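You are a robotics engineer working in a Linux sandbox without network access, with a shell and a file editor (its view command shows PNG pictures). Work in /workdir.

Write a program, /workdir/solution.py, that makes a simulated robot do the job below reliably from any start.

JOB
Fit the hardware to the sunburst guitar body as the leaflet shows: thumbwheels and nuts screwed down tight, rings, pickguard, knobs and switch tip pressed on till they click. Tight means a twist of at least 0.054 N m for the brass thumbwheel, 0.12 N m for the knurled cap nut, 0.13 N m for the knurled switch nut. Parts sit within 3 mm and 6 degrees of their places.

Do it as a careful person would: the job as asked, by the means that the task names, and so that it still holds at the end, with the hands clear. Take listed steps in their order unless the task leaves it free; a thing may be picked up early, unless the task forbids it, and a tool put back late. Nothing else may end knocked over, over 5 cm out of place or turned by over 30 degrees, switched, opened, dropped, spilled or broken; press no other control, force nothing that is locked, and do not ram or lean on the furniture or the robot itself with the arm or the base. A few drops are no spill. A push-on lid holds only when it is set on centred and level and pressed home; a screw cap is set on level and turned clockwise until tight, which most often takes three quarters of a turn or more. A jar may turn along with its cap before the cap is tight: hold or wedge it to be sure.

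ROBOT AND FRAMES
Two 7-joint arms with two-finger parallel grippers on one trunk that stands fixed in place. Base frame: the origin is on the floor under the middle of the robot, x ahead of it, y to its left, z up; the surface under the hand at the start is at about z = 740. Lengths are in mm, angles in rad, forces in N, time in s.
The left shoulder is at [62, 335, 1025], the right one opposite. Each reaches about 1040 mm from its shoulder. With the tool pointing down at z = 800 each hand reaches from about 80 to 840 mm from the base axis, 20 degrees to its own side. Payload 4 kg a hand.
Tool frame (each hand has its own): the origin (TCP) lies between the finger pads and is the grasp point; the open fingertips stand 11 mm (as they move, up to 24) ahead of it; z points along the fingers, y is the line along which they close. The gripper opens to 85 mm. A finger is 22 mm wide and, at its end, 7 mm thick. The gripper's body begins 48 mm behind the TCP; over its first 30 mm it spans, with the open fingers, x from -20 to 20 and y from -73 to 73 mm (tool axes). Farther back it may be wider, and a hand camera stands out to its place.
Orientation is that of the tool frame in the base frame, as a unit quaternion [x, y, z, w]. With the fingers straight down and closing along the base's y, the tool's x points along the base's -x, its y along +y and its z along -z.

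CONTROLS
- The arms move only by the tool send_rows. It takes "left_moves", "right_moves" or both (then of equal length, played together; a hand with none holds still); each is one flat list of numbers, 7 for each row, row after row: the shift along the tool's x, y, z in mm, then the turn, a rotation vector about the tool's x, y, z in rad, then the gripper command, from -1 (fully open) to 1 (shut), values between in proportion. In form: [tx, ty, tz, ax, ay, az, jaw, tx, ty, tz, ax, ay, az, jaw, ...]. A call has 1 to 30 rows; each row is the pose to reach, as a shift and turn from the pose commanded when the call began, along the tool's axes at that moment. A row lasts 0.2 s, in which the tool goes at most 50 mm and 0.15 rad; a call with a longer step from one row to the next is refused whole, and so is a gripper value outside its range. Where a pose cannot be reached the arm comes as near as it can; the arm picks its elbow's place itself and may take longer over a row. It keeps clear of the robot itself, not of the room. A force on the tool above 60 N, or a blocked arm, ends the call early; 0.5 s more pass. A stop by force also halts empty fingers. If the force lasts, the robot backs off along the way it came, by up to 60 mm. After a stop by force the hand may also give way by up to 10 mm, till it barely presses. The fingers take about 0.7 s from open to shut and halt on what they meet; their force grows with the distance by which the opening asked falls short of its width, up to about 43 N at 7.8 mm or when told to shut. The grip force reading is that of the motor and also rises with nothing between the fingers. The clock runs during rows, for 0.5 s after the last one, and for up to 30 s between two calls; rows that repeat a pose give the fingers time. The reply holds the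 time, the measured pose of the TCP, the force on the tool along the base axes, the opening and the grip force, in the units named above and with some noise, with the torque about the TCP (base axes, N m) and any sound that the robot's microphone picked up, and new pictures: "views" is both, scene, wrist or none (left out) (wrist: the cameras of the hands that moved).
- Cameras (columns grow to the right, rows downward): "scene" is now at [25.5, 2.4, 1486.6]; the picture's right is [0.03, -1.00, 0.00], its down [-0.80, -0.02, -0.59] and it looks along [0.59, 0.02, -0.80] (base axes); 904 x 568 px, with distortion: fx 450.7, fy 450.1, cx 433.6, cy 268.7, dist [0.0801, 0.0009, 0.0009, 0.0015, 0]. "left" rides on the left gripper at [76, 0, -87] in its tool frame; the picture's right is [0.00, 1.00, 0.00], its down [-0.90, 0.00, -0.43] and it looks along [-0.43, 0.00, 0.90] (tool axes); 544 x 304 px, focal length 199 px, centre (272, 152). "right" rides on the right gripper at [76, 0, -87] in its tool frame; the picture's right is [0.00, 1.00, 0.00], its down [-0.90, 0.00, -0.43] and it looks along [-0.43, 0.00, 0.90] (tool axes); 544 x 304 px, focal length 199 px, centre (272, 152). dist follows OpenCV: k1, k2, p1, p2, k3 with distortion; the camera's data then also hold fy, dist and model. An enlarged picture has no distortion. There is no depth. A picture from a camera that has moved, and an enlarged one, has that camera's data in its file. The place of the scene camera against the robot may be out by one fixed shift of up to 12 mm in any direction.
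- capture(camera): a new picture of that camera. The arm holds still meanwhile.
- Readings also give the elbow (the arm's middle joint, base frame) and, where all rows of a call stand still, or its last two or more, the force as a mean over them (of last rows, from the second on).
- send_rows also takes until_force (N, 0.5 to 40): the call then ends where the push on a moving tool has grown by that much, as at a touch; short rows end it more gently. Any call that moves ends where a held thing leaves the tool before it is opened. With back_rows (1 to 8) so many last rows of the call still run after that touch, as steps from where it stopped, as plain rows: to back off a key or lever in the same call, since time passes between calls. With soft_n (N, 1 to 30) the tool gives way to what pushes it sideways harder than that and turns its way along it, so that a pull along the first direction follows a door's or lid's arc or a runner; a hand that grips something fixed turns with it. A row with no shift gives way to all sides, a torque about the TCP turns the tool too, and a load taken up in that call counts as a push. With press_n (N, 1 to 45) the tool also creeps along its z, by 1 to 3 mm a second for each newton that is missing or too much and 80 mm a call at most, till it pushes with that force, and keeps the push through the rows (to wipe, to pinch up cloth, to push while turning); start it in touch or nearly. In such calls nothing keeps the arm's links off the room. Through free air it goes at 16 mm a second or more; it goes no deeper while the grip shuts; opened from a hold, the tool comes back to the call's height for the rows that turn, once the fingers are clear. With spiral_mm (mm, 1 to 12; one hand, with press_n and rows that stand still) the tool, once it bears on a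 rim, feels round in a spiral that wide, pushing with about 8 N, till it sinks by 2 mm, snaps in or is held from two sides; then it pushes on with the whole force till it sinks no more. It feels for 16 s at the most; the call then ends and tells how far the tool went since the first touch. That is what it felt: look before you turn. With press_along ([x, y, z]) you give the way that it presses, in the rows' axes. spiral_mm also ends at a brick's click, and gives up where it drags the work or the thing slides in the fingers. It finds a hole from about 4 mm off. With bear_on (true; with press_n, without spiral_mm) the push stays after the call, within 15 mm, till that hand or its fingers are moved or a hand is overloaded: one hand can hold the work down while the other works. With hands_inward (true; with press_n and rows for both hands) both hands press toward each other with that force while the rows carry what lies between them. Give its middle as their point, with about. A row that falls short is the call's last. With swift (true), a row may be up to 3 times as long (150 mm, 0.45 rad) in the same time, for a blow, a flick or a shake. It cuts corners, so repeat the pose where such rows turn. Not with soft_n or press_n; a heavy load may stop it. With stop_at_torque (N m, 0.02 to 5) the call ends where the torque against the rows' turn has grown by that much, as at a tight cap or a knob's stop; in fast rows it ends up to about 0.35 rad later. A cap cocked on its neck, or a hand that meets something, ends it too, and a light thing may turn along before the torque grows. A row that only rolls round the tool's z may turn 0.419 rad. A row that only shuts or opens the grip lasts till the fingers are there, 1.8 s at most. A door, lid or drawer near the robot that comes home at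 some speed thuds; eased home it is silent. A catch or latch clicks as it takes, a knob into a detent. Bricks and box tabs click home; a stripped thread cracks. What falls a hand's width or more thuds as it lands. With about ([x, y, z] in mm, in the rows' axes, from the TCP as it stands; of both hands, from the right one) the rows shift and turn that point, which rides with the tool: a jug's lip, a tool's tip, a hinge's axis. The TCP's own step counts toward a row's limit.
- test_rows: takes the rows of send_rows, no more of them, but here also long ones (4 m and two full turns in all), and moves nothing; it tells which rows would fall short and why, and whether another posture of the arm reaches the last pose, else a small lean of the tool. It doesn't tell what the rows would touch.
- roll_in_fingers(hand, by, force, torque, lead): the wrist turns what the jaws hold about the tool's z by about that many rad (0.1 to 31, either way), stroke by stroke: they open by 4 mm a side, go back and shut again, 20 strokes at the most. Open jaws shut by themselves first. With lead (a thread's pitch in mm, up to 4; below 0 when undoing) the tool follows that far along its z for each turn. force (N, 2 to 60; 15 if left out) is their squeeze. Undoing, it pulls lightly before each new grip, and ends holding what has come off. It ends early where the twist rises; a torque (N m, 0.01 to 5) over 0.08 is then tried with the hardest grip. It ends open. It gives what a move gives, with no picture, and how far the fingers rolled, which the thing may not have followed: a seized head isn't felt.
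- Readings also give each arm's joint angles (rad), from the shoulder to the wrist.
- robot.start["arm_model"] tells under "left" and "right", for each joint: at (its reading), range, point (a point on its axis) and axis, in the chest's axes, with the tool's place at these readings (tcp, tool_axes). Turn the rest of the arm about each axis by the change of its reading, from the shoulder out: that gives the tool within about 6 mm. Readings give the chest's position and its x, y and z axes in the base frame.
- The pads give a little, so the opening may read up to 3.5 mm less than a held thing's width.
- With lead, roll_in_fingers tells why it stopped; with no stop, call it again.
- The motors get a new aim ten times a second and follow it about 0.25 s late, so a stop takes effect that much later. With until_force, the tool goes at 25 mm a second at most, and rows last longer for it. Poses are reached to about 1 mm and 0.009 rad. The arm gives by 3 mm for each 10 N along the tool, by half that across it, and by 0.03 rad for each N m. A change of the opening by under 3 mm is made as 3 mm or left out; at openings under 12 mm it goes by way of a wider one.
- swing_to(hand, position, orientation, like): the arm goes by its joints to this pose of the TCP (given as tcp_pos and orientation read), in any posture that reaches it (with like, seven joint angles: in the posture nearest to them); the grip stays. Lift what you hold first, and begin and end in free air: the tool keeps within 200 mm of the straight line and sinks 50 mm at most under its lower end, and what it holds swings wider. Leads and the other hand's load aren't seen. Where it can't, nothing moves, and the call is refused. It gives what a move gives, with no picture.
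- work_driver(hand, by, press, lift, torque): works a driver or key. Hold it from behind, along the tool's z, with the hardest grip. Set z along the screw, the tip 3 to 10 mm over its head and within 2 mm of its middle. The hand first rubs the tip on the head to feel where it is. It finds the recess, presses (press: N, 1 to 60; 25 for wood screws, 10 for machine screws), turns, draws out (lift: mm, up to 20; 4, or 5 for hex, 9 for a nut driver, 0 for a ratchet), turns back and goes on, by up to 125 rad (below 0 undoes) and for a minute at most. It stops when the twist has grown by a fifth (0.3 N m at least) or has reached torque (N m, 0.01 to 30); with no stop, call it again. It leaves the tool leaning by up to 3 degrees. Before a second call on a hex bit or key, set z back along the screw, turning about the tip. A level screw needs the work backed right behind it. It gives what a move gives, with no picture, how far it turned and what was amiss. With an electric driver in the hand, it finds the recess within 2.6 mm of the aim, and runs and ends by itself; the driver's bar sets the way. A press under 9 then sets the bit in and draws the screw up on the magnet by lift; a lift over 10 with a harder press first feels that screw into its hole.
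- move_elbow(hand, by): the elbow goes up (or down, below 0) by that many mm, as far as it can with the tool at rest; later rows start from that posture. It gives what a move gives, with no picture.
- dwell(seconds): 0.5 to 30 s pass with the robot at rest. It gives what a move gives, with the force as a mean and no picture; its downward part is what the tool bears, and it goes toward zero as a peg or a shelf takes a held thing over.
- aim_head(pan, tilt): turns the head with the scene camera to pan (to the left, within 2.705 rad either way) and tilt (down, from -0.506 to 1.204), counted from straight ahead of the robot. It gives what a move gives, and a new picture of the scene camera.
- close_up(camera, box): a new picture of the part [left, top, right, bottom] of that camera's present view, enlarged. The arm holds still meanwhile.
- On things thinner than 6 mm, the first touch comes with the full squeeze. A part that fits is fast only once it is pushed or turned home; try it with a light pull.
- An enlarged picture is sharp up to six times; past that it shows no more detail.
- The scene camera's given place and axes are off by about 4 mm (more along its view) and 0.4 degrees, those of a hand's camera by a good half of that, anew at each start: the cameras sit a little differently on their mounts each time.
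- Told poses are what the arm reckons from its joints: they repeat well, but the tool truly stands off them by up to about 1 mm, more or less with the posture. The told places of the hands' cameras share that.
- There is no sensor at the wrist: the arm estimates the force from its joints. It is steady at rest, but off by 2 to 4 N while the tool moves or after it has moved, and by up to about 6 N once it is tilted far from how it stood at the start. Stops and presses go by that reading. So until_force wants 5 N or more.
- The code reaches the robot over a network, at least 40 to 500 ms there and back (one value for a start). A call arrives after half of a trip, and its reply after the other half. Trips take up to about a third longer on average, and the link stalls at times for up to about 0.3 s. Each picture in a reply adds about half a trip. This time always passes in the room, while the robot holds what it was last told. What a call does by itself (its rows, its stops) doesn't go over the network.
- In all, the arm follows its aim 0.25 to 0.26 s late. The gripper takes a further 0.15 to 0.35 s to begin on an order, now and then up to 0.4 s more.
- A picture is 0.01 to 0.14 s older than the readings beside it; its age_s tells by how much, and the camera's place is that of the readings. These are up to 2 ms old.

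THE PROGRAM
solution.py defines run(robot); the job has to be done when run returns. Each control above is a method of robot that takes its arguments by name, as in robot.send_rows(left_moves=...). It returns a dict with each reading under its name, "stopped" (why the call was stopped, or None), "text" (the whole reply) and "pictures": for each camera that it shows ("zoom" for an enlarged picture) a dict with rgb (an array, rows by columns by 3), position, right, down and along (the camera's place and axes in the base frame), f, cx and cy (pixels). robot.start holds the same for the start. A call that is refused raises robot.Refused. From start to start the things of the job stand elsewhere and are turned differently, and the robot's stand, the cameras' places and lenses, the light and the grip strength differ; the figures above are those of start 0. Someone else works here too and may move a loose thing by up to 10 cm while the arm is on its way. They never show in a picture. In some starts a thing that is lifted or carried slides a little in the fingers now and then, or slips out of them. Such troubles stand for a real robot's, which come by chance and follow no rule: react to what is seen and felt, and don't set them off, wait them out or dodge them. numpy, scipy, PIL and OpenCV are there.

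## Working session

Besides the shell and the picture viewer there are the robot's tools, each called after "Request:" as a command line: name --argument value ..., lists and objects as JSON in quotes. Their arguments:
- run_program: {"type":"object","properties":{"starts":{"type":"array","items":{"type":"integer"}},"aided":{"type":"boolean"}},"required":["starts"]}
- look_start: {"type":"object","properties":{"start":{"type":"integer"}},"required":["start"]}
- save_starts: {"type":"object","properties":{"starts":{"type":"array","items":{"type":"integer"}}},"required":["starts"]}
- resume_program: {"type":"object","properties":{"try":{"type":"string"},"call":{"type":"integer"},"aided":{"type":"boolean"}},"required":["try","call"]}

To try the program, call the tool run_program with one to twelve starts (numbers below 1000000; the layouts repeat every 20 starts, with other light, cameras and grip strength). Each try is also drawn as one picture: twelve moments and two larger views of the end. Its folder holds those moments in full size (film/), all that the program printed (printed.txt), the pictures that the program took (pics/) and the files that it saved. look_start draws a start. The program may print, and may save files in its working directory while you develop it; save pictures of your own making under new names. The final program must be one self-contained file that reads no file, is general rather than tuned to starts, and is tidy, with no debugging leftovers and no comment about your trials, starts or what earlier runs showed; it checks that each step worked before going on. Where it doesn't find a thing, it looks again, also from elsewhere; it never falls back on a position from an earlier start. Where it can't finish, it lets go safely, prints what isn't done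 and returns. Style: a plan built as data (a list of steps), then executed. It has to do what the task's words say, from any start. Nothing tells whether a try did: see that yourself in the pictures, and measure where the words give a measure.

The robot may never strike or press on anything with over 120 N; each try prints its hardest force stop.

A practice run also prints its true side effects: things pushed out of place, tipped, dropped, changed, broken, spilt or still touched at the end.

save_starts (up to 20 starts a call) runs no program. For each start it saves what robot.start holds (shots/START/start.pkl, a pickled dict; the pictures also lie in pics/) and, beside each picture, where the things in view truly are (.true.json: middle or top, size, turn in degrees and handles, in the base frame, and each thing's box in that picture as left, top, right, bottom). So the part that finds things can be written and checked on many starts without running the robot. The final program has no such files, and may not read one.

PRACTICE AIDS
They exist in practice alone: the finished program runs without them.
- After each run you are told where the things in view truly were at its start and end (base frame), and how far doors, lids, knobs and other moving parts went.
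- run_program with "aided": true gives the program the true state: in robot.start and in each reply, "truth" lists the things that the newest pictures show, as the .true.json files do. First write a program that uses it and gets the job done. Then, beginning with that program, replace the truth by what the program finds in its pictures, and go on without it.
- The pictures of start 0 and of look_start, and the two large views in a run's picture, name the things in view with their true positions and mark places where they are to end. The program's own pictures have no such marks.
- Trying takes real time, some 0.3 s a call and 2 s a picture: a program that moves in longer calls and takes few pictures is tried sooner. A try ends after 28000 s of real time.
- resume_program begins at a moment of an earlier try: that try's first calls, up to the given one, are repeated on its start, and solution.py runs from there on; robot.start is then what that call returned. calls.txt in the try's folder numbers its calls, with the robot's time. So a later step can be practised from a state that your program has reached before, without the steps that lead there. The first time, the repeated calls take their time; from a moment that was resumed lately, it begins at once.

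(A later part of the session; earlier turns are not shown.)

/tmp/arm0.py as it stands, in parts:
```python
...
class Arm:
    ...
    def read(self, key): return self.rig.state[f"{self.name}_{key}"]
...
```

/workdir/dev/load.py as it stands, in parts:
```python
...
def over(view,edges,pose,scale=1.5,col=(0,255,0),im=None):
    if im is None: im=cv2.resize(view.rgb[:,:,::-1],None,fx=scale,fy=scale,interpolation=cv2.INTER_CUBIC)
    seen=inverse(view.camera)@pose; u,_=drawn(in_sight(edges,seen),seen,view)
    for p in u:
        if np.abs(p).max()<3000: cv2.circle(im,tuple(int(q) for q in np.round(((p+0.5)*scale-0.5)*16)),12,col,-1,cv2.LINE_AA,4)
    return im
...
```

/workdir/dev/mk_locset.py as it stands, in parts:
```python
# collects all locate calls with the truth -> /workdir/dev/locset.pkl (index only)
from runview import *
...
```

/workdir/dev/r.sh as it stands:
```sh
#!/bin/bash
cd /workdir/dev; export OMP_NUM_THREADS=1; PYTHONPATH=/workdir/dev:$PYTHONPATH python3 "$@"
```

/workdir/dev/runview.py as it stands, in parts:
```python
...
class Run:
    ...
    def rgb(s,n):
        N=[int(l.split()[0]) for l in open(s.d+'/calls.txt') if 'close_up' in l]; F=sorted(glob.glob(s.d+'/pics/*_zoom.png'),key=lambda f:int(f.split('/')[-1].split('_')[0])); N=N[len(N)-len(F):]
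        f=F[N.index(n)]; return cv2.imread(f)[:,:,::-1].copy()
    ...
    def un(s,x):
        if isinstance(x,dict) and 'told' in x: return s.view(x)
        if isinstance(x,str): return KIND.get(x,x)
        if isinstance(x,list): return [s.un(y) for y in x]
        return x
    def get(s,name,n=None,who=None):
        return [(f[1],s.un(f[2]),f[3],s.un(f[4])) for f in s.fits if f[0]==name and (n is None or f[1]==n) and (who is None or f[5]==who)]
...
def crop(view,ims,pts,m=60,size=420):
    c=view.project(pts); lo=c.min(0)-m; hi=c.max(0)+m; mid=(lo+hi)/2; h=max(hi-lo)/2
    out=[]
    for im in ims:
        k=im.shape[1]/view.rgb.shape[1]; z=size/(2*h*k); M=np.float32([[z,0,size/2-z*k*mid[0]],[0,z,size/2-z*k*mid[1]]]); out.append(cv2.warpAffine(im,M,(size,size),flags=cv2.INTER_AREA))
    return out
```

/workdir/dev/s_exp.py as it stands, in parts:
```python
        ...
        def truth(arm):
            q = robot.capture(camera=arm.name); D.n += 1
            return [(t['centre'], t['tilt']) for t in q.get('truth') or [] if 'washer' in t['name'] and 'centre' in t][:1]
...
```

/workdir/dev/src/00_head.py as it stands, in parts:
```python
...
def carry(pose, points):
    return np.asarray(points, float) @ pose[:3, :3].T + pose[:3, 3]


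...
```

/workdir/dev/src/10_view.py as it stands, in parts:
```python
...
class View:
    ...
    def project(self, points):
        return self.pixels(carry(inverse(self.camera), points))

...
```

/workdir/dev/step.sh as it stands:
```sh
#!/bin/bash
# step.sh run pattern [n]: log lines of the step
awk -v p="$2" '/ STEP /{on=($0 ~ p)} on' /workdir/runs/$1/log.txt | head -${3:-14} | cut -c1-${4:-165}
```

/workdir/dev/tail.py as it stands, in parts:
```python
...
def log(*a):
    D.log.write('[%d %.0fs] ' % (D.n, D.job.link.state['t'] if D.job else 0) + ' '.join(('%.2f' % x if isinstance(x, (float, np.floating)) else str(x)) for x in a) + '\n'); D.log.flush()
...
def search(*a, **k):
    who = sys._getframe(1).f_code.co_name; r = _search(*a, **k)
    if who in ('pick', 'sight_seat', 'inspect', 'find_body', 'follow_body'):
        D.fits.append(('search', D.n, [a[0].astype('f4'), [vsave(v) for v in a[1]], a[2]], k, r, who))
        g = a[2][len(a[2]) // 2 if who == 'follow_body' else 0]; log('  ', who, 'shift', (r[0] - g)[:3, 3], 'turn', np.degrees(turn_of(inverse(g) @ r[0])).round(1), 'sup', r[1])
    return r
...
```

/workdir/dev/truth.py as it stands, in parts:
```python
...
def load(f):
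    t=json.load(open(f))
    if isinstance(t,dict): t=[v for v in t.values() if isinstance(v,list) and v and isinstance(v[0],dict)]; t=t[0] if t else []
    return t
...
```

```bash
cd /workdir/dev; ./step.sh 025_start8 "black knob" 60 150 | tail -n +7| grep -v follow_body; echo;  ./step.sh 025_start4 "cap nut" 50 150 | tail -n +7| grep -v follow_body; echo; ./step.sh 025_start6 "tailpiece" 40 150 | tail -n +9| grep -v follow_body
```

```text
[172 380s] !! TROUBLE DEV drop near [-101.  177.  107.]
[183 399s]    spot_parts black[-64 186] 2s
[187 408s]    locate black knob [489.3  85.7 784.6] t0 off [ 1. -0. -0.] sup 0.62 9s
[187 408s]    plan direct right cost 0.05 w 25/4 tips [ 0.  -0.   2.5] pitch 0 pick tilt 0 1s
[191 427s]    pick shift [ 1.06 -0.12 -0.05] turn [-0.  0.  0.] sup 0.76
[200 442s]    sight_seat shift [-0.17 -0.05 -0.34] turn [-0.  0. -0.] sup 0.77
[201 442s]    refit_held d [ 0.44  3.13 11.39] turn [-29.9   0.2  -0.1] sup 0.54 0s
[206 450s]     r until7 [458.   67.3 816. ] F [2.9, -4.6, -0.1] w 23.00 el 1274 ['stop 5 : the force on the tool changed by as much as was ask']
[207 468s]     r press9 [455.1  65.  816.1] F [5.3, -7.5, 7.7] w 23.00 el 1277 ['the right : [-3.0, -2.3, 0.1]']
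[213 475s]    sight_seat shift [-4.27 -2.35  0.13] turn [ 0. -0. -0.] sup 0.56
[214 475s]    refit_held d [0.06 0.01 0.  ] turn [ 0.  0. -0.] sup 0.52 0s
[219 483s]     r until7 [453.7  65.2 816.1] F [1.3, -4.6, 1.7] w 23.00 el 1271 ['stop 5 : the force on the tool changed by as much as was ask']
[220 501s]     r press9 [451.6  63.9 816.1] F [7.5, -7.5, 8.4] w 23.00 el 1279 ['the right : [-2.1, -1.4, -0.1]']
[226 508s]    sight_seat shift [-3.03 -0.87  0.2 ] turn [-0.  0. -0.] sup 0.76
[227 508s]    refit_held d [-0.1  -1.22  0.  ] turn [-0. -0.  0.] sup 0.49 0s
[232 516s]     r until7 [449.7  65.5 814.6] F [1.4, -3.1, 0.8] w 23.00 el 1271 ['stop 5 : the force on the tool changed by as much as was ask']
[233 524s]     r press9 [448.9  64.5 814.8] F [0.8, -2.1, 0.1] w 23.00 el 1270 ['the right : [-0.9, -1.0, -0.1]', 'stop 8 : it sank and bears again, o
[235 528s] !! TROUBLE the black knob could not be brought onto its seat
[238 531s]    refit_held d [0.07 0.09 0.  ] turn [-0.  0.  0.] sup 0.47 0s
[240 535s]     r until6 [494.7  79.2 811.3] F [0.2, -3.6, 1.9] w 23.00 el 1211 ['stop 4 : the force on the tool changed by as much as was ask']
[252 554s]    inspect shift [ 1.69  3.41 -0.2 ] turn [ 0.  0. -0.] sup 0.08
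[260 565s]    inspect shift [-0.11  0.68  0.46] turn [ 0. -0.  0.] sup 0.08
[264 569s]    locate black knob [436.3  71.6 806.1] t117 off [-11.   4.   7.] sup 0.13 16s
[268 585s]    locate black knob [444.5  71.  801.2] t105 off [-4.  3.  3.] sup 0.14 23s
[272 608s]    locate black knob [486.8  87.6 785. ] t0 off [-3.  2. -0.] sup 0.55 10s
[272 608s]    plan direct right cost 0.05 w 25/4 tips [ 0.  -0.   2.5] pitch 0 pick tilt 0 1s
[275 620s]    pick shift [-0.1  -0.02 -0.03] turn [ 0.1  0.  -0. ] sup 0.71
[284 634s]    sight_seat shift [-0.44  0.19 -0.08] turn [-0.  0.  0.] sup 0.67
[285 634s]    refit_held d [ 0.33  0.78 -0.  ] turn [-0.   0.1  0. ] sup 0.62 0s
[290 644s]     r until7 [444.   73.6 815.2] F [2.0, -1.4, 0.7] w 24.80 el 1313 
[297 653s]    inspect shift [0.11 0.5  1.09] turn [ 0.2 -0.1 -0. ] sup 0.66
[297 653s] RESULT ok black knob 1 310

[152 353s]    locate cap nut [ 479.8 -318.3  740.1] t0 off [-0.  1.  0.] sup 0.42 10s
[156 364s]    locate cap nut [ 480.7 -323.   747.7] t89 off [0. 2. 2.] sup 0.43 8s
[156 364s]    locate switch washer [ 480.2 -325.   740. ] t0 off [ 0. -6. -5.] sup 0.16 0s
[156 364s]    locate switch nut [ 480.2 -317.4  743.1] t0 off [0. 2. 0.] sup 0.26 1s
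[156 364s]    plan direct left cost 2.30 w 16/4 tips [0.  2.3 0.9] pitch 55 pick tilt 34 12s
[161 391s]    pick shift [ 1.7   0.63 -0.05] turn [-0.  0. -0.] sup 0.34
[171 412s]    sight_seat shift [1.19 1.65 0.38] turn [-0. -0. -0.] sup 0.57
[172 412s]    refit_held d [ 0.07 -8.38 -0.78] turn [ 1.9 -0.8 -0. ] sup 0.72 0s
[177 422s]     l until7 [611.1  78.7 820.2] F [-0.2, 0.3, 8.0] w 15.20 el 1103 
[178 429s]     l press9 [612.6  80.6 814.9] F [0.6, -0.2, 2.4] w 15.20 el 1109 ['the left : [1.3, 2.0, -5.3]', 'stop 8 : it sank and bears again, or i
[185 440s]    inspect shift [ 3.75  1.7  -2.11] turn [-0.1 -0.1  0. ] sup 0.26
[193 452s]    inspect shift [ 0.57 -2.98 -1.1 ] turn [ 0.  0. -0.] sup 0.21
[197 456s]    locate cap nut [597.3  52.4 789. ] t0 off [  3.   1. -16.] sup 0.00 12s
[201 472s]    locate cap nut [597.4  52.  789. ] t0 off [  3.   1. -16.] sup 0.00 24s
[204 493s]    spot_parts cap n[-103 -413] 3s
[208 501s]    locate cap nut [ 447.7 -508.6  748. ] t0 off [-2.  4.  8.] sup 0.65 6s
[208 501s]    plan direct right cost 0.12 w 16/4 tips [ 0.  -0.   2.5] pitch 0 pick tilt 0 2s
[211 508s]    pick shift [ 0.02 -0.16 -0.01] turn [-0.  0. -0.] sup 0.72
[220 526s]    sight_seat shift [0.31 0.47 0.17] turn [-0.  0. -0.] sup 0.52
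[221 526s]    refit_held d [-0.23 -0.08 -0.  ] turn [-0. -0. -0.] sup 0.73 0s
[226 536s]     r until7 [594.4  51.6 832.3] F [-1.1, -2.6, 0.6] w 16.40 el 1243 ['stop 9 : the force on the tool changed by as much as was ask']
[227 543s]     r press9 [593.8  50.3 832. ] F [-2.6, -3.1, 2.4] w 15.90 el 1251 ['the right : [-0.6, -0.9, -0.2]', 'stop 8 : it sank and bears again, 
[234 552s]    inspect shift [-0.4  -0.68  5.64] turn [-0.1  0.1  0. ] sup 0.83
[234 552s] RESULT ok cap nut u 257

[59 168s]    spot_parts tailp[-27 142] 8s
[63 179s]    locate tailpiece [529.2  45.2 797. ] t0 off [ 3.  3. 12.] sup 0.33 8s
[67 189s]    locate tailpiece [532.7  35.4 795.8] t91 off [ 2. -3.  5.] sup 0.55 102s
[67 189s]    plan RELAY [ -74.8 -364.3   17.4] t42 right cost 2.61 w 12/4 tips [ -0.8 -20.    6. ] pitch 90 pick tilt 1 48s
[72 233s]    pick shift [-0.04  0.76 -0.2 ] turn [-0.1  0.  -0. ] sup 0.65
[79 251s]    refit_held d [0.04 0.12 0.  ] turn [-0.   0.  -0.3] sup 0.49 1s
[81 258s]     r until6 [ 482.2 -488.2  778.3] F [2.4, 0.1, -0.1] w 12.20 el 1218 ['stop 15 : the force on the tool changed by as much as was as']
[88 271s]    locate tailpiece [ 479.6 -461.4  747.9] t0 off [ 3.  4. -0.] sup 0.67 4s
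[88 271s]    plan direct right cost 0.30 w 19/4 tips [ 0.  10.   1.8] pitch 0 pick tilt 0 1s
[91 279s]    pick shift [-0.21  0.21 -0.05] turn [-0. -0.  0.] sup 0.74
[101 302s]    sight_seat shift [-0.08  0.02  0.28] turn [-0.  0. -0.] sup 0.73
[102 302s]    refit_held d [ 0.02 -1.11  0.  ] turn [-0.1 -0.  -0.1] sup 0.76 0s
[107 316s]     r until7 [542.7  51.3 814.5] F [0.6, -0.7, 0.6] w 18.90 el 1203 
[114 326s]    inspect shift [0.06 0.28 1.69] turn [-0.   0.1  0.2] sup 0.73
[114 326s] RESULT ok tailpiece u 264
```

```bash
cd /workdir/dev; cat > /tmp/v1.py <<'E'
from runview import *
rows=[]
for run,ns in (('025_start6',[26,67,88]),):
    R=Run(run)
    for n in ns:
        for (_,a,k,r) in R.get('locate',n)[:1]:
            kind,views=a[0],a[1]; pose=r[0]
            ims=[]
            for v in views[:2] if n!=67 else views[1:3]:
                ims+=crop(v,[cv2.resize(v.rgb[:,:,::-1],None,fx=3,fy=3,interpolation=cv2.INTER_CUBIC),over(v,kind.edges,pose,3)],carry(pose,kind.shell),8,480)
            rows.append(np.hstack(ims))
    print([ (n,[(t['centre'],t.get('tilt')) for t in T if 'tail' in t['name']]) for n,T in R.truth.items() if n in (26,67,88,114)])
cv2.imwrite('/tmp/a.png',np.vstack(rows))
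E
./r.sh /tmp/v1.py
```

```text
[(26, [([830.0, -366.0, 746.0], 0)]), (67, [([528.0, 40.0, 795.0], 90)]), (88, [([479.0, -461.0, 754.0], 180)]), (114, [([553.0, 51.0, 793.0], 180)])]
```

View /tmp/a.png

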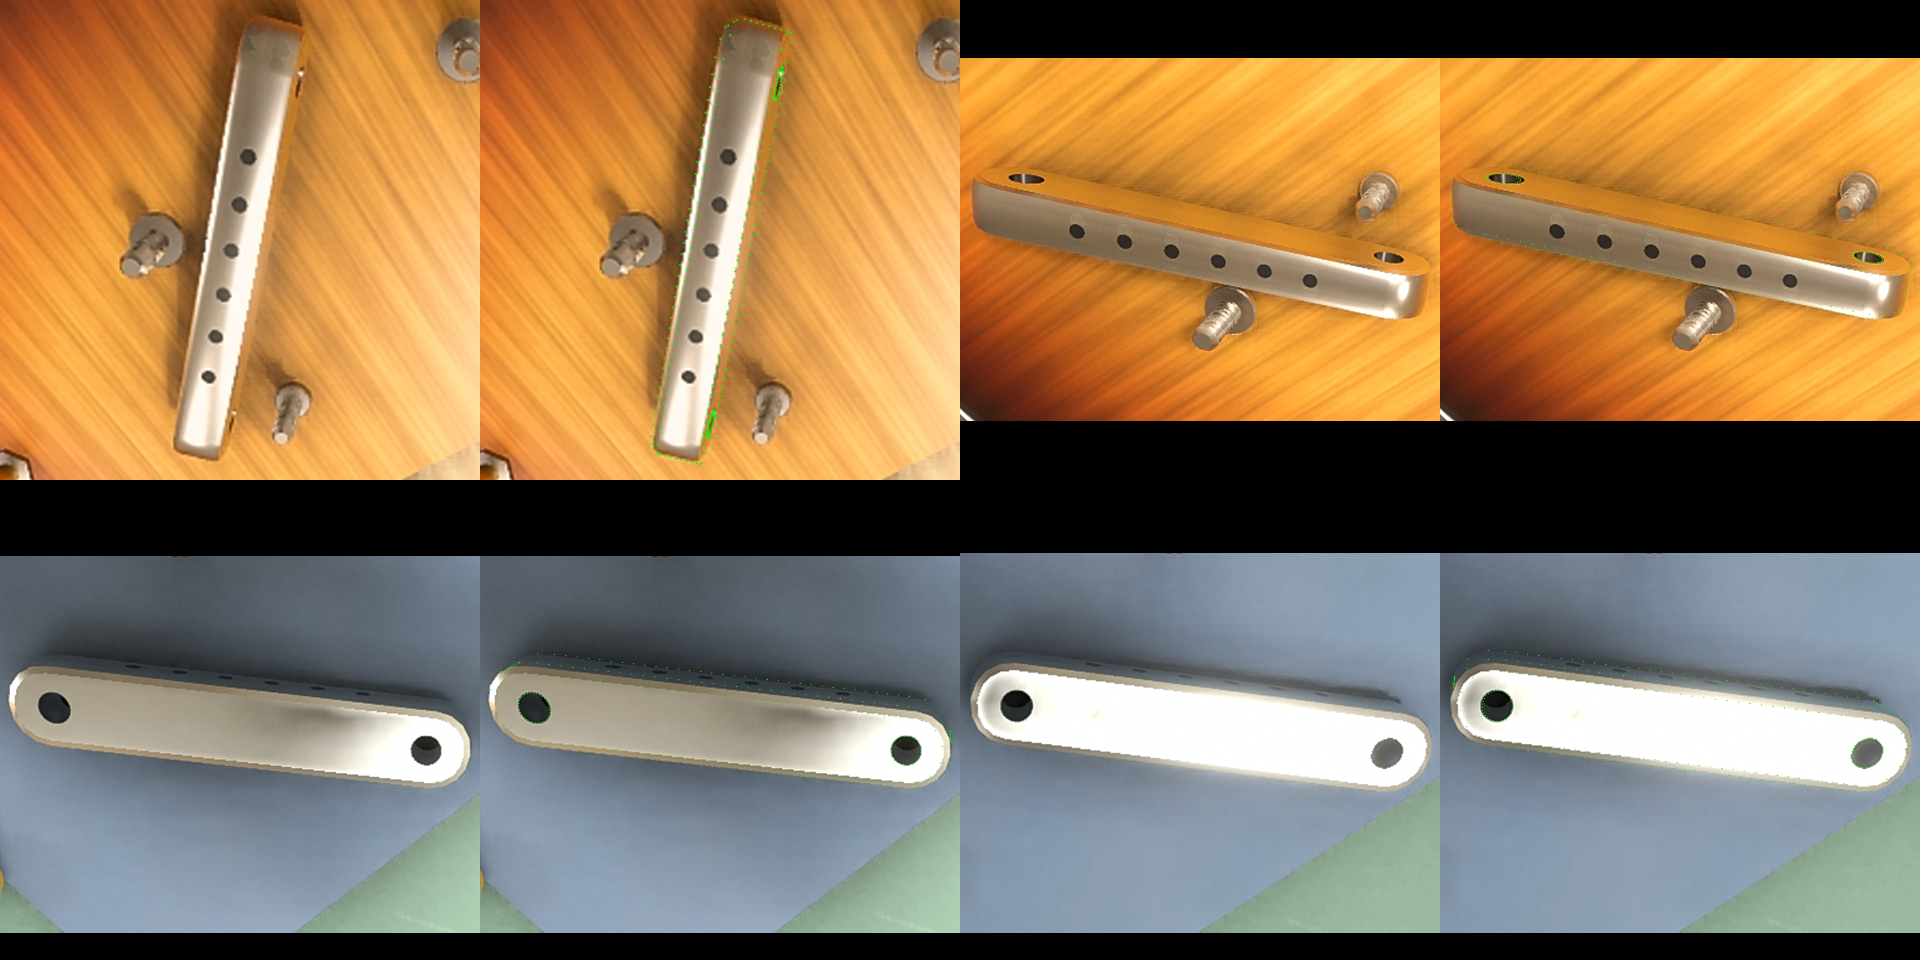

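```bash
cd /workdir/dev; cat > /tmp/v1.py <<'E'
from runview import *
S=pickle.load(open('locset.pkl','rb'))
ims=[]
for o in S:
    if o['kind']=='tailpiece' and o['truth'] and len(ims)<12:
        R=Run(o['run']); 
        try: a=R.un(R.fits[o['i']][2])
        except ValueError: continue
        pose=np.array(R.fits[o['i']][4][0]); print(o['run'],o['n'],o['truth']['tilt'],round(o['sup'],2),round(o['tilt']))
        if o['n']==63: continue
        for v in a[1][-2:]:
            a_,b_=v.project(carry(pose,[(0,-55,6),(0,55,6)])); d=b_-a_; n=np.array([-d[1],d[0]])
            M=cv2.getAffineTransform(np.float32([a_,b_,a_+n]),np.float32([(0,130),(900,130),(0,1030)]))
            im=cv2.warpAffine(v.rgb[:,:,::-1],M,(900,260),flags=cv2.INTER_CUBIC); cv2.putText(im,'%s %d t%d'%(o['run'],o['n'],o['truth']['tilt']),(5,20),0,.6,(0,0,255),2); ims.append(im)
cv2.imwrite('/tmp/a.png',np.vstack([np.hstack(ims[i:i+2]) for i in range(0,len(ims),2)]))
E
./r.sh /tmp/v1.py
```

```text
025_start4 28 0 0.51 0
025_start4 65 0 0.57 0
025_start6 28 0 0.65 0
025_start6 63 90 0.33 0
025_start6 67 90 0.55 91
025_start6 88 180 0.67 0
025_start8 28 0 0.62 0
```

View /tmp/a.png

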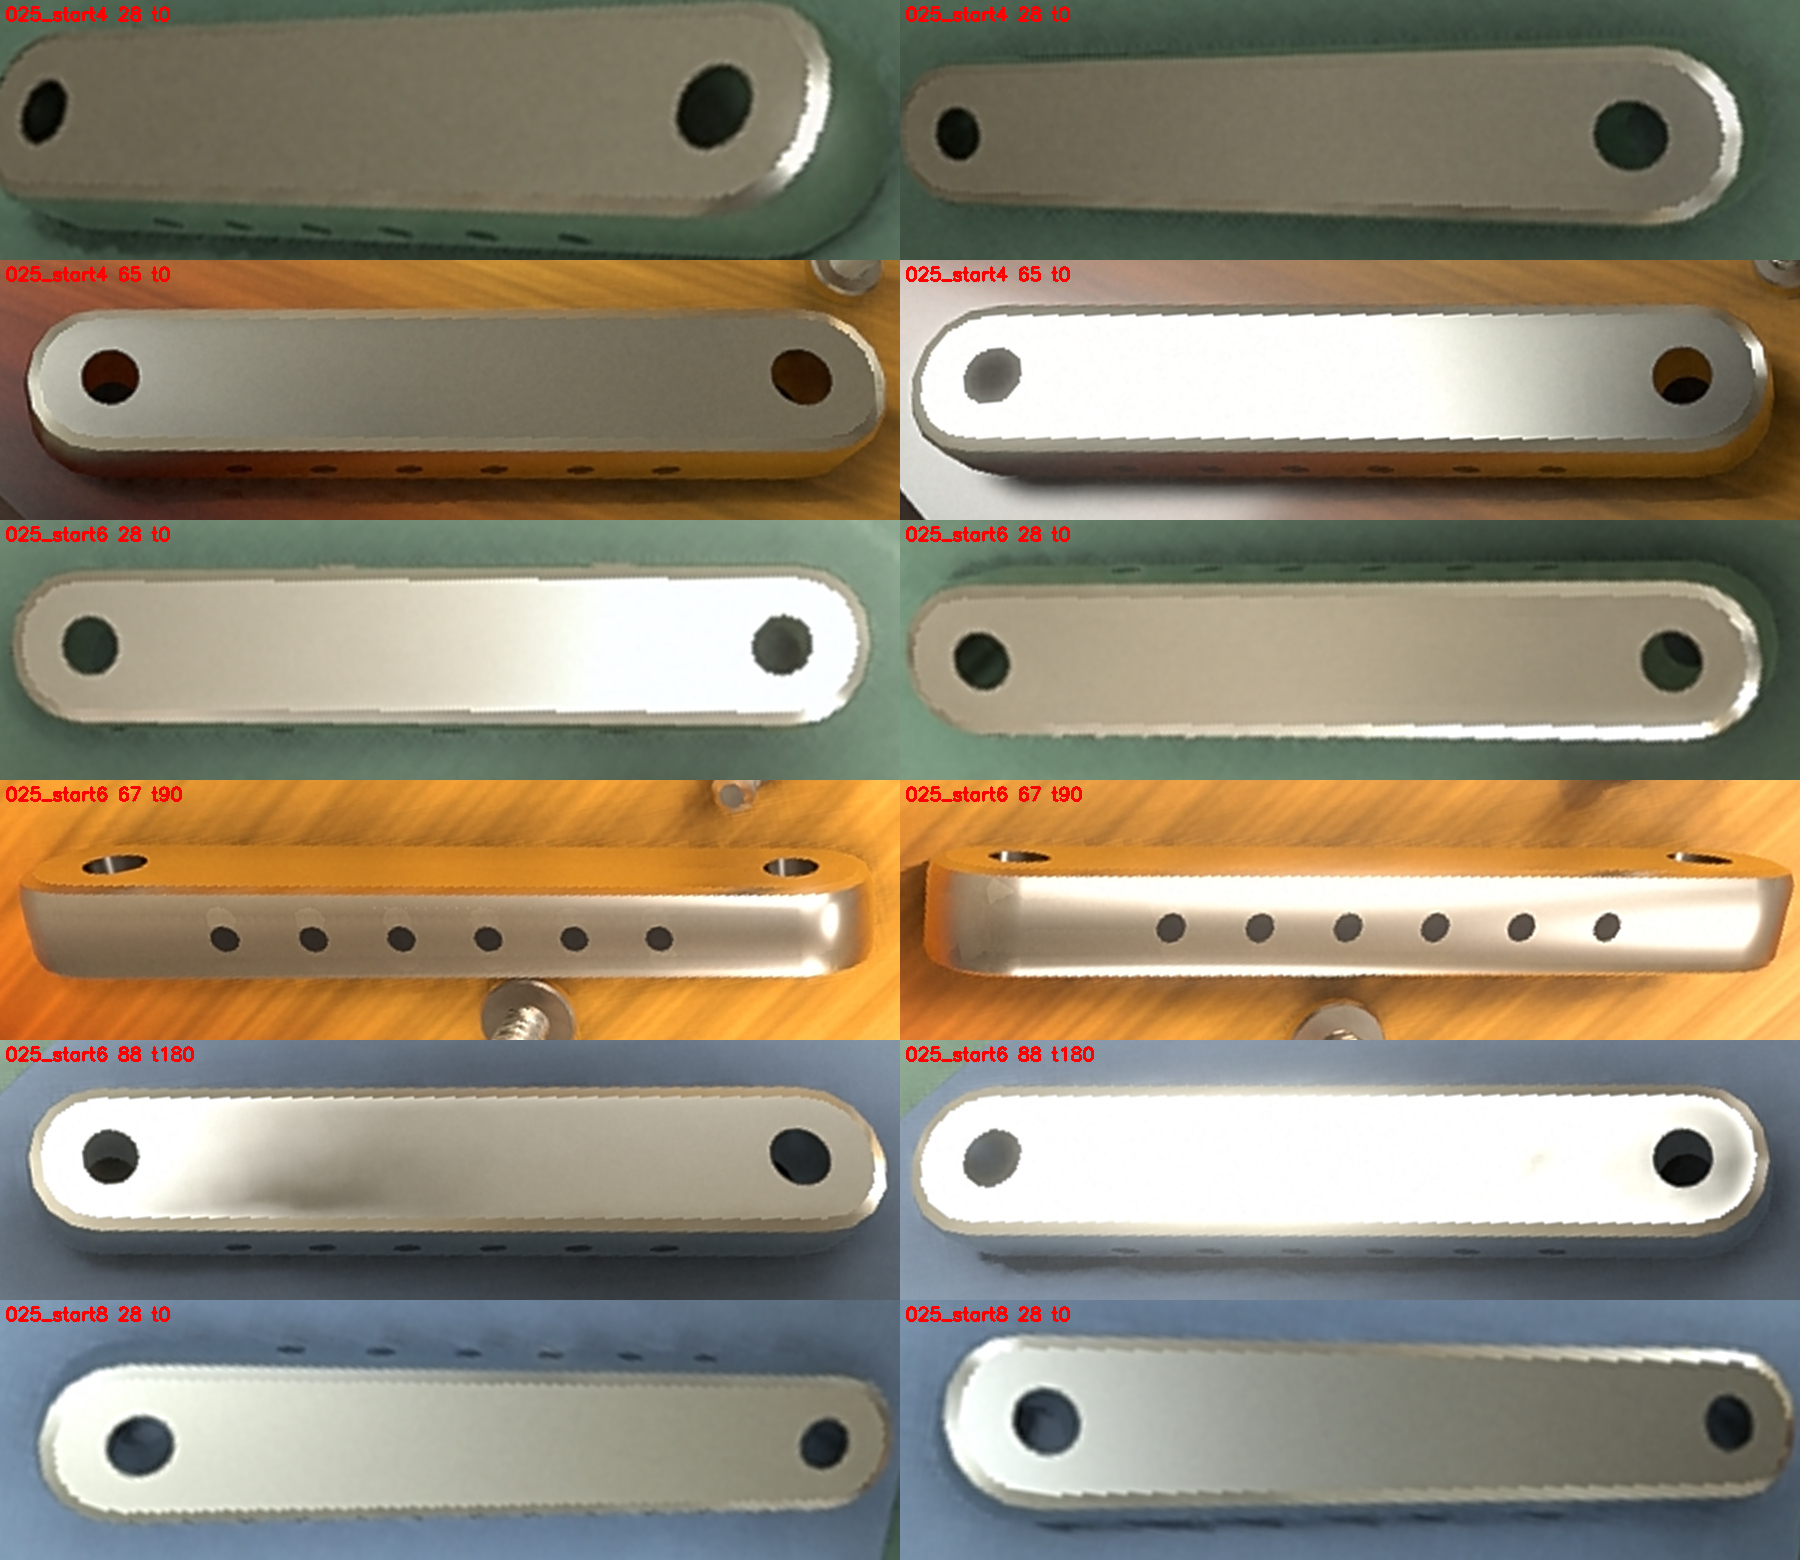

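```bash
cd /workdir/dev; python3 - <<'E'
import glob,re,numpy as np
for f in sorted(glob.glob('/workdir/runs/0[12][0-9]_*/log.txt')):
    if int(f.split('/')[3][:3])<19: continue
    L=open(f).read().split('\n'); step=''
    for i,l in enumerate(L):
        if ' STEP ' in l: step=l.split('STEP ')[1][:12]
        m=re.search(r'refit_held d \[(.*?)\] turn \[(.*?)\] sup (\S+)',l)
        if m:
            d=np.array(m[1].split(),float); t=np.array(m[2].split(),float)
            if np.linalg.norm(d)>3 or abs(t).max()>5:
                nxt=[re.sub(r'F \[.*?\] ','',x.split('] ',1)[1].strip())[:62] for x in L[i+1:i+4] if x]
                print(f.split('/')[3],step,d,t[0],m[3],'|',' ; '.join(n for n in nxt)[:170])
E
```

```text
019_start1 switch tip ( [ 0.16 -0.32 -1.47] -6.2 0.67 | l until7 [ 674.  -252.4  835.8] w 10.20 el 1205 ; l press9 [ 672.2 -248.   834.1] w 0.00 el 1210 ['the left : [- ; !! TROUBLE the switch tip slipped from the fingers
019_start11 cap nut (41, [0.3  2.38 2.91] -0.2 0.65 | r until7 [491.3 149.1 832.3] w 16.30 el 1257 ['stop 6 : the fo ; r press9 [491.7 149.4 831.9] w 16.30 el 1251 ['the right : [0. ; inspect shift [0.02 0.6  6.39] turn [ 0.
019_start11 pickup ring  [-0.02  0.02 -5.8 ] 0.0 0.78 | l until7 [453.  -47.1 814.3] w 46.70 el 1311 ; inspect shift [-0.82 -0.63  0.59] turn [ 0.1 -0.2  0. ] sup 0. ; l until30 [454.4 -49.1 805.3] w 80.20 el 1315 ['heard: sna
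019_start3 pickup ring  [ 0.18  1.01 -3.36] 0.0 0.79 | l  [451.7 -47.5 832.5] w 34.00 el 1330 ['stop 4 : the held thi ; !! TROUBLE the pickup ring slipped from the fingers ; spot_parts picku[  7 -49] 8s
019_start5 tailpiece (0 [-0.24 -1.46 -5.79] -3.4 0.71 | r until7 [555.7   1.2 835.9] w 19.60 el 1251 ['stop 12 : the f ; r press9 [554.9   1.6 815.8] w 18.70 el 1241 ['the right : [-1 ; inspect shift [-1.65  0.08 -0.39] turn [
019_start8 thumbwheel ( [ 0.24 -2.25 -3.16] -4.5 0.59 | r until7 [590.4   1.9 828.4] w 18.00 el 1253 ['stop 11 : the f ; r press9 [591.9  -0.2 814.1] w 17.60 el 1247 ['the right : [1. ; inspect shift [ 0.07 -0.5   3.71] turn [
022_start10 switch washe [0.13 1.24 3.63] -0.4 0.57 | r until7 [ 540.4 -116.8  808.6] w 31.50 el 1328 ; r press9 [ 540.3 -117.1  808.6] w 31.50 el 1328 ['the right :  ; inspect shift [ 0.14 -0.57 -0.91] turn [0. 0. 0.] sup 0
022_start10 switch nut ( [-0.18 -2.87 -2.74] -4.0 0.62 | r until7 [ 538.8 -114.2  815.7] w 18.30 el 1329 ; r press9 [ 538.6 -116.1  812.7] w 18.30 el 1328 ['the right :  ; inspect shift [-0.71 -0.48  6.59] turn [-0.2 -0.1  0. ]
022_start14 thumbwheel ( [ 0.25 -1.47 -1.13] -5.3 0.57 | r until7 [415.  101.9 817.1] w 17.60 el 1302 ; inspect shift [-0.03  0.09  5.03] turn [-0.1 -0.1  0. ] sup 0. ; r stop_0.22 [415.6 100.7 812.3] w 17.60 el 1238 ['stop 3 :
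022_start14 thumbwheel ( [ 0.11 -3.01 -3.07] -4.2 0.60 | r until7 [487.6 101.5 825.9] w 17.60 el 1264 ['stop 12 : the f ; r press9 [490.5 100.5 812.5] w 17.60 el 1257 ['the right : [2. ; inspect shift [ 0.14 -0.41  5.9 ] turn [
022_start9 pickup (0, - [-0.25 -0.83 -6.05] -1.0 0.77 | l until7 [502.5 -98.1 822.6] w 38.10 el 1269 ['stop 9 : the fo ; l press9 [501.2 -97.4 813.2] w 38.10 el 1267 ['the left : [-1. ; inspect shift [-1.13  0.18 -0.51] turn [
023_start11 cap nut (-41 [0.26 4.33 2.24] 12.2 0.51 | r until7 [411.8 151.3 834.9] w 15.20 el 1228 ['stop 5 : the fo ; r press9 [404.1 152.4 814.5] w 15.20 el 1223 ['the right : [-7 ; RESULT ok cap nut 154
023_start2 pickup (0, 4 [ 2.200e-01  1.057e+01 -1.000e-02] -0.8 0.82 | l until7 [541.1  -4.8 811.4] w 37.90 el 1279 ; RESULT ok pickup 134 ; STEP black knob (-100.4, 177) real 702
023_start7 bridge (0, 1 [ 0.14 -3.13  0.  ] -0.0 0.62 | r  [628.1 135.5 828.3] w 0.00 el 1201 ['stop 6 : the held thin ; !! TROUBLE the bridge slipped from the fingers ; follow_body shift [-0.06 -0.47 -0.35] turn [-0.  0. -0.]
023_start7 bridge (0, 1 [ 0.29 -3.26  0.  ] -0.1 0.67 | r until6 [642.5 137.2 816.1] w 13.60 el 1208 ['stop 14 : the f ; follow_body shift [ 0.09  0.11 -0.12] turn [-0.  0. -0.] sup 0 ; locate bridge [654.7 142.1 793.2] t25 of
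023_start7 bridge (0, 1 [ 0.12 -3.11 -0.05] -0.8 0.65 | r until6 [642.5 138.2 815.8] w 13.60 el 1199 ['stop 14 : the f ; !! TROUBLE the bridge could not be fitted ; RESULT FAILED bridge
025_start17 gold knob (- [-0.12 -5.2   2.29] -25.5 0.62 | r until7 [546.2 -86.3 822.1] w 23.30 el 1350 ['stop 6 : the fo ; r press9 [544.6 -86.8 811.1] w 23.30 el 1341 ['the right : [-2 ; inspect shift [-0.06 -0.18  0.9 ] turn [
025_start4 cap nut (41, [ 0.07 -8.38 -0.78] 1.9 0.72 | l until7 [611.1  78.7 820.2] w 15.20 el 1103 ; l press9 [612.6  80.6 814.9] w 15.20 el 1109 ['the left : [1.3 ; inspect shift [ 3.75  1.7  -2.11] turn [-0.1 -0.1  0. ] su
025_start8 black knob ( [ 0.44  3.13 11.39] -29.9 0.54 | r until7 [458.   67.3 816. ] w 23.00 el 1274 ['stop 5 : the fo ; r press9 [455.1  65.  816.1] w 23.00 el 1277 ['the right : [-3 ; sight_seat shift [-4.27 -2.35  0.13] tur
```

```bash
cd /workdir/dev; wc -l src/*.py; cat build.sh; cat src/00_head.py src/70_grasp.py
```

```text
   84 src/00_head.py
   68 src/10_view.py
  176 src/20_fit.py
  106 src/30_parts.py
   73 src/40_locate.py
  185 src/50_survey.py
  220 src/60_arm.py
  131 src/70_grasp.py
  163 src/80_cell.py
  392 src/90_job.py
 1598 total
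#!/bin/bash
# build.sh [setup.py]: dev build with tail; without argument the final build
cd /workdir/dev
if [ -n "$1" ]; then cat src/*.py tail.py $1 > ../solution.py; else cat src/*.py > ../solution.py; fi
python3 -m py_compile ../solution.py && wc -l ../solution.py; rm -rf ../__pycache__
import re
from collections import Counter, namedtuple
from functools import lru_cache
from itertools import product, takewhile

import cv2
import numpy as np
from scipy.optimize import least_squares
from scipy.spatial.transform import Rotation

UP = np.array([0.0, 0.0, 1.0])
TABLE = 740.0


# ---------------------------------------------------------------- geometry

def unit(v):
    v = np.asarray(v, float)
    return v / (np.linalg.norm(v, axis=-1, keepdims=True) + 1e-12)


def dot(a, b):
    return (a * b).sum(-1)


def square(v, axis):
    """The direction nearest to v that is square to the axis."""
    return unit(v - axis * dot(v, axis)[..., None])


def frame(shift=(0, 0, 0), turn=(0, 0, 0)):
    """A 4 x 4 pose from a shift and a rotation vector."""
    pose = np.eye(4)
    pose[:3, :3] = cv2.Rodrigues(np.array(turn, float))[0]
    pose[:3, 3] = shift
    return pose


def spin(angle):
    return frame(turn=(0, 0, angle))


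def moved(pose, shift):
    return frame(shift) @ pose


def carry(pose, points):
    return np.asarray(points, float) @ pose[:3, :3].T + pose[:3, 3]


def inverse(pose):
    return np.linalg.inv(pose)


def turn_of(pose):
    return Rotation.from_matrix(pose[:3, :3]).as_rotvec()


def tilt_of(pose):
    return float(np.arccos(np.clip(pose[2, 2], -1, 1)))


def levelled(pose, height):
    """The pose stood level at a height."""
    return frame((*pose[:2, 3], height), (0, 0, np.arctan2(pose[1, 0], pose[0, 0])))


def gap(a, b):
    """Distance and angle between two poses."""
    return np.linalg.norm(a[:3, 3] - b[:3, 3]), np.linalg.norm(turn_of(inverse(a) @ b))


def toward(a, b, share):
    """The pose that share of the way from a to b."""
    step = inverse(a) @ b
    return a @ frame(share * step[:3, 3], share * turn_of(step))


def hull(points):
    """The convex outline of points as seen from above."""
    return cv2.convexHull(points[:, :2].astype(np.float32))[:, 0]


POINT_DOWN = frame(turn=(np.pi, 0, 0))


# ---------------------------------------------------------------- choosing grips

ACROSS = spin(np.pi / 2) @ POINT_DOWN
PITCHES = np.radians([0, *(sign * a for a in (6, 12, 18, 25, 35, 45, 55, 65, 78, 90) for sign in (-1, 1))])
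PLAYS = {4.5: 0.0, 2.2: 0.3}  # room beside a part for each open finger, with what it costs
PAD_INSET = 1.8  # the pads begin this far behind the fingertips
PARTING = 2.5
HOVER = 45.0
DROP = 3.0  # how far the fingertips may stand out under a part that is laid down

# A hold is a pair of faces on a part, either side of the x of its middle. The fingers may go depth under that middle.
Hold = namedtuple("Hold", "middle width tall depth reach cost")
LESSER_HOLDS = {BRIDGE: [Hold(frame((0, 0, 11.1)), 5.3, 4.2, 1.9, 10, 0.3)],
                RING: [Hold(frame((21.6, 0, 4)), 3.75, 8, np.inf, 10, 0.3)]}

Grip = namedtuple("Grip", "cost arm grasp width play pick goal")
NO_GRIP = Grip(np.inf, *[None] * 6)


def holds(kind, upset):
    reach = 40 if kind in (TAIL, BRIDGE) else 20
    main = Hold(frame((0, 0, kind.waist.mean())), kind.width, np.ptp(kind.waist), np.inf, reach, 0)
    flat_sides = Hold(frame((0, 0, kind.height / 2), (0, np.pi / 2, 0)), kind.height, kind.width, np.inf, 20, 0)
    return [main, *([flat_sides] * (not kind.round) if upset else LESSER_HOLDS.get(kind, []))]


@lru_cache(maxsize=None)
def grasps(kind, upset):
    """The ways to hold a part: costs, widths and tool poses in its frame; then costs and poses for each sideways lean.

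    A long part may be taken with the tool leaning sideways, as it rights itself between the pads.
    An upset part is approached from all round.
    """
    sides = [np.eye(4)] if len(kind.turns) > 1 else [np.eye(4), spin(np.pi)]
    leans = np.array([0] if kind.round else [0, -0.1, 0.1, -0.2, 0.2, -0.3, 0.3])
    pitches = np.radians(np.arange(-180, 180, 10)) if upset else PITCHES
    ways = []
    for hold in holds(kind, upset):
        tip, level = fingertips(hold.width), hold.tall / 2
        rolls = hold.middle @ np.array([frame(turn=(0, lean, 0)) for lean in leans]) @ inverse(hold.middle)
        heights = np.linspace(-level - 6, level, 120)
        alongs = [0] if kind.round else range(-hold.reach, hold.reach + 1, 20 if upset else 10)
        asides = np.linspace(-10, 10, 5 if upset else 9) if kind.round or upset else [0]
        depths = level - 0.25 + np.arange(-12, 12, 2 if upset else 0.75)
        for pitch, along, aside, depth, side in product(pitches, alongs, asides, depths[abs(depths - 1) < 8], sides):
            grasp = frame((0, along, 0), (pitch, 0, 0)) @ ACROSS @ frame((aside, 0, depth - tip)) @ side
            x, _, z = carry(inverse(grasp), (0, along, 0) + heights[:, None] * UP).T
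            held = ((np.abs(x) < 10.8) & (z < tip - PAD_INSET)) * (hold.tall + 6) / len(heights)
            cover, deep = (held[heights >= -level - beyond].sum() for beyond in (0, 1))
            if cover > 0.7 and -carry(grasp, [(-11, 0, tip), (11, 0, tip)])[:, 2].min() < hold.depth:
                cost = (hold.cost + 2 / min(deep, 10) - 2 / min(hold.tall + 1, 10) + 0.2 * abs(np.sin(pitch))
                        + 0.002 * aside ** 2 + 0.3 * (abs(aside) > 8) + 0.012 * abs(along) + 0.003 * abs(depth))
                both_hold = np.abs(leans) * hold.width / 2 <= max(held.sum() - 1, 0)
                grasp = hold.middle @ grasp
                ways.append((cost, hold.width, grasp, np.where(both_hold, 2 * np.abs(leans), np.inf), rolls @ grasp))
    if kind.height < PAD_INSET:  # so thin a part comes off a floor only between the pads' lowest corners
        for sign, pitch in product((-1, 1), np.radians((31, 38, 45))):
            corner = frame((11 * sign, 0, -fingertips(kind.width)))
            grasp = frame((0, 1.2 * sign, 0.5), (sign * pitch, 0, 0)) @ ACROSS @ corner
            ways.append((1.0, kind.width, grasp, [0], [grasp]))
    return tuple(np.array(column) for column in zip(*ways))


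def crowding(poses, points, reliefs):
    """What it costs that the gripper comes near things at these poses; infinite where it would touch them."""
    close, roomy = (clearance(poses, points, relief) for relief in reliefs)
    free = (close > 0.2) & (clearance(lifted(poses, HOVER), points, reliefs[0]) > 3)
    return np.where(free, 0.06 * np.maximum(2.5 - close, 0) ** 2 + 0.2 * (roomy < 0), np.inf)


def likeness(poses, other):
    """Which of the tool poses are much the same as the other."""
    near = np.linalg.norm(poses[..., :3, 3] - other[:3, 3], axis=-1) < 12
    return near & ((poses[..., :3, :3] * other[:3, :3]).sum((-1, -2)) > 2.9)


def best_grip(part, goals, penalties, arms, bench, reliefs, failed, limit, upset):
    """The easiest way for one hand to take a part to one of the goals. Picks like the failed ones cost more."""
    costs, widths, ways, extras, leaned = grasps(part.kind, upset)
    picks = np.concatenate([part.pose @ turn @ leaned for turn in part.kind.turns], 1)
    places = goals @ ways[:, None]
    extras = np.tile(extras, len(part.kind.turns)) + sum(0.4 * likeness(picks, pick) for pick in failed)
    best = NO_GRIP._replace(cost=limit)
    for arm in arms:
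        taking, leaving = arm.strain(bench @ picks) + extras, arm.strain(bench @ places) + penalties
        bounds = costs + taking.min(1) + leaving.min(1)
        for i in np.argsort(bounds):
            if bounds[i] >= best.cost:
                break
            take, leave = np.array([costs[i] + taking[i] + extra for extra in PLAYS.values()]), leaving[i]
            for row, play in zip(take, PLAYS):
                hopeful = row + leave.min() < best.cost
                row[hopeful] += crowding(picks[i, hopeful], gripper_points(widths[i], play), reliefs)
                row[~hopeful] = np.inf
            hopeful = take.min() + leave < best.cost
            leave[hopeful] += crowding(places[i, hopeful], gripper_points(widths[i], PARTING), reliefs)
            if take.min() + leave.min() < best.cost:
                row, column = np.unravel_index(take.argmin(), take.shape)
                best = Grip(take.min() + leave.min(), arm, ways[i], widths[i], list(PLAYS)[row], picks[i, column],
                            goals[leave.argmin()])
    return best if best.arm else NO_GRIP


def stages(kind, arms, bench, relief, upset):
    """Level poses on free, flat spots near to both arms, where a part can be laid down and taken anew."""
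    spots = carry(bench, np.dstack([CHART, 0 * relief]))
    far = np.max([np.linalg.norm(spots - arm.shoulder, axis=2) for arm in arms], 0) / 100
    busy = (relief > ON_BOARD) | ~patch(np.add(BENCH, (45 * upset, 0)))
    for heading in [0] if kind.round else np.arange(8 // len(kind.turns)) * np.pi / 4:
        for level in (ON_MAT, ON_BOARD):
            flat = cv2.erode(np.float32(relief == level), np.ones((7, 7)))
            score, place, _ = best_match(200 * flat - far, 50 * busy, [stencil(kind.footprint(spin(heading)), 28)])
            if score > 185:
                yield frame((*place, level), (0, 0, heading))


def tumbles(kind, stage):
    """Poses on an edge from which a part falls onto the stage, or at least onto a side, with their penalties."""
    poses, penalties = [stage], [0.0]
    for bearing in np.arange(0, 6.2, np.pi / (6 if kind.round else 2)):
        way = spin(bearing)[:3, 0]
        extent = (kind.shell @ way).max()
        for tilt in np.radians(np.arange(10, 91, 8)):
            pose = stage @ frame(extent * way, tilt * np.cross(UP, way)) @ frame(-extent * way)
            for turn in [spin(bearing + k * np.pi / 2) for k in (-1, 1)] if kind.round else [np.eye(4)]:
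                poses.append(pose @ turn)
                penalties.append(2 * tilt + 2 * (tilt > 0.85 * np.arctan(2 * extent / kind.height)))
    upright = [stage @ turn for turn in kind.turns[1:]]
    return np.array(upright + poses), np.r_[np.zeros(len(upright)), penalties]
```

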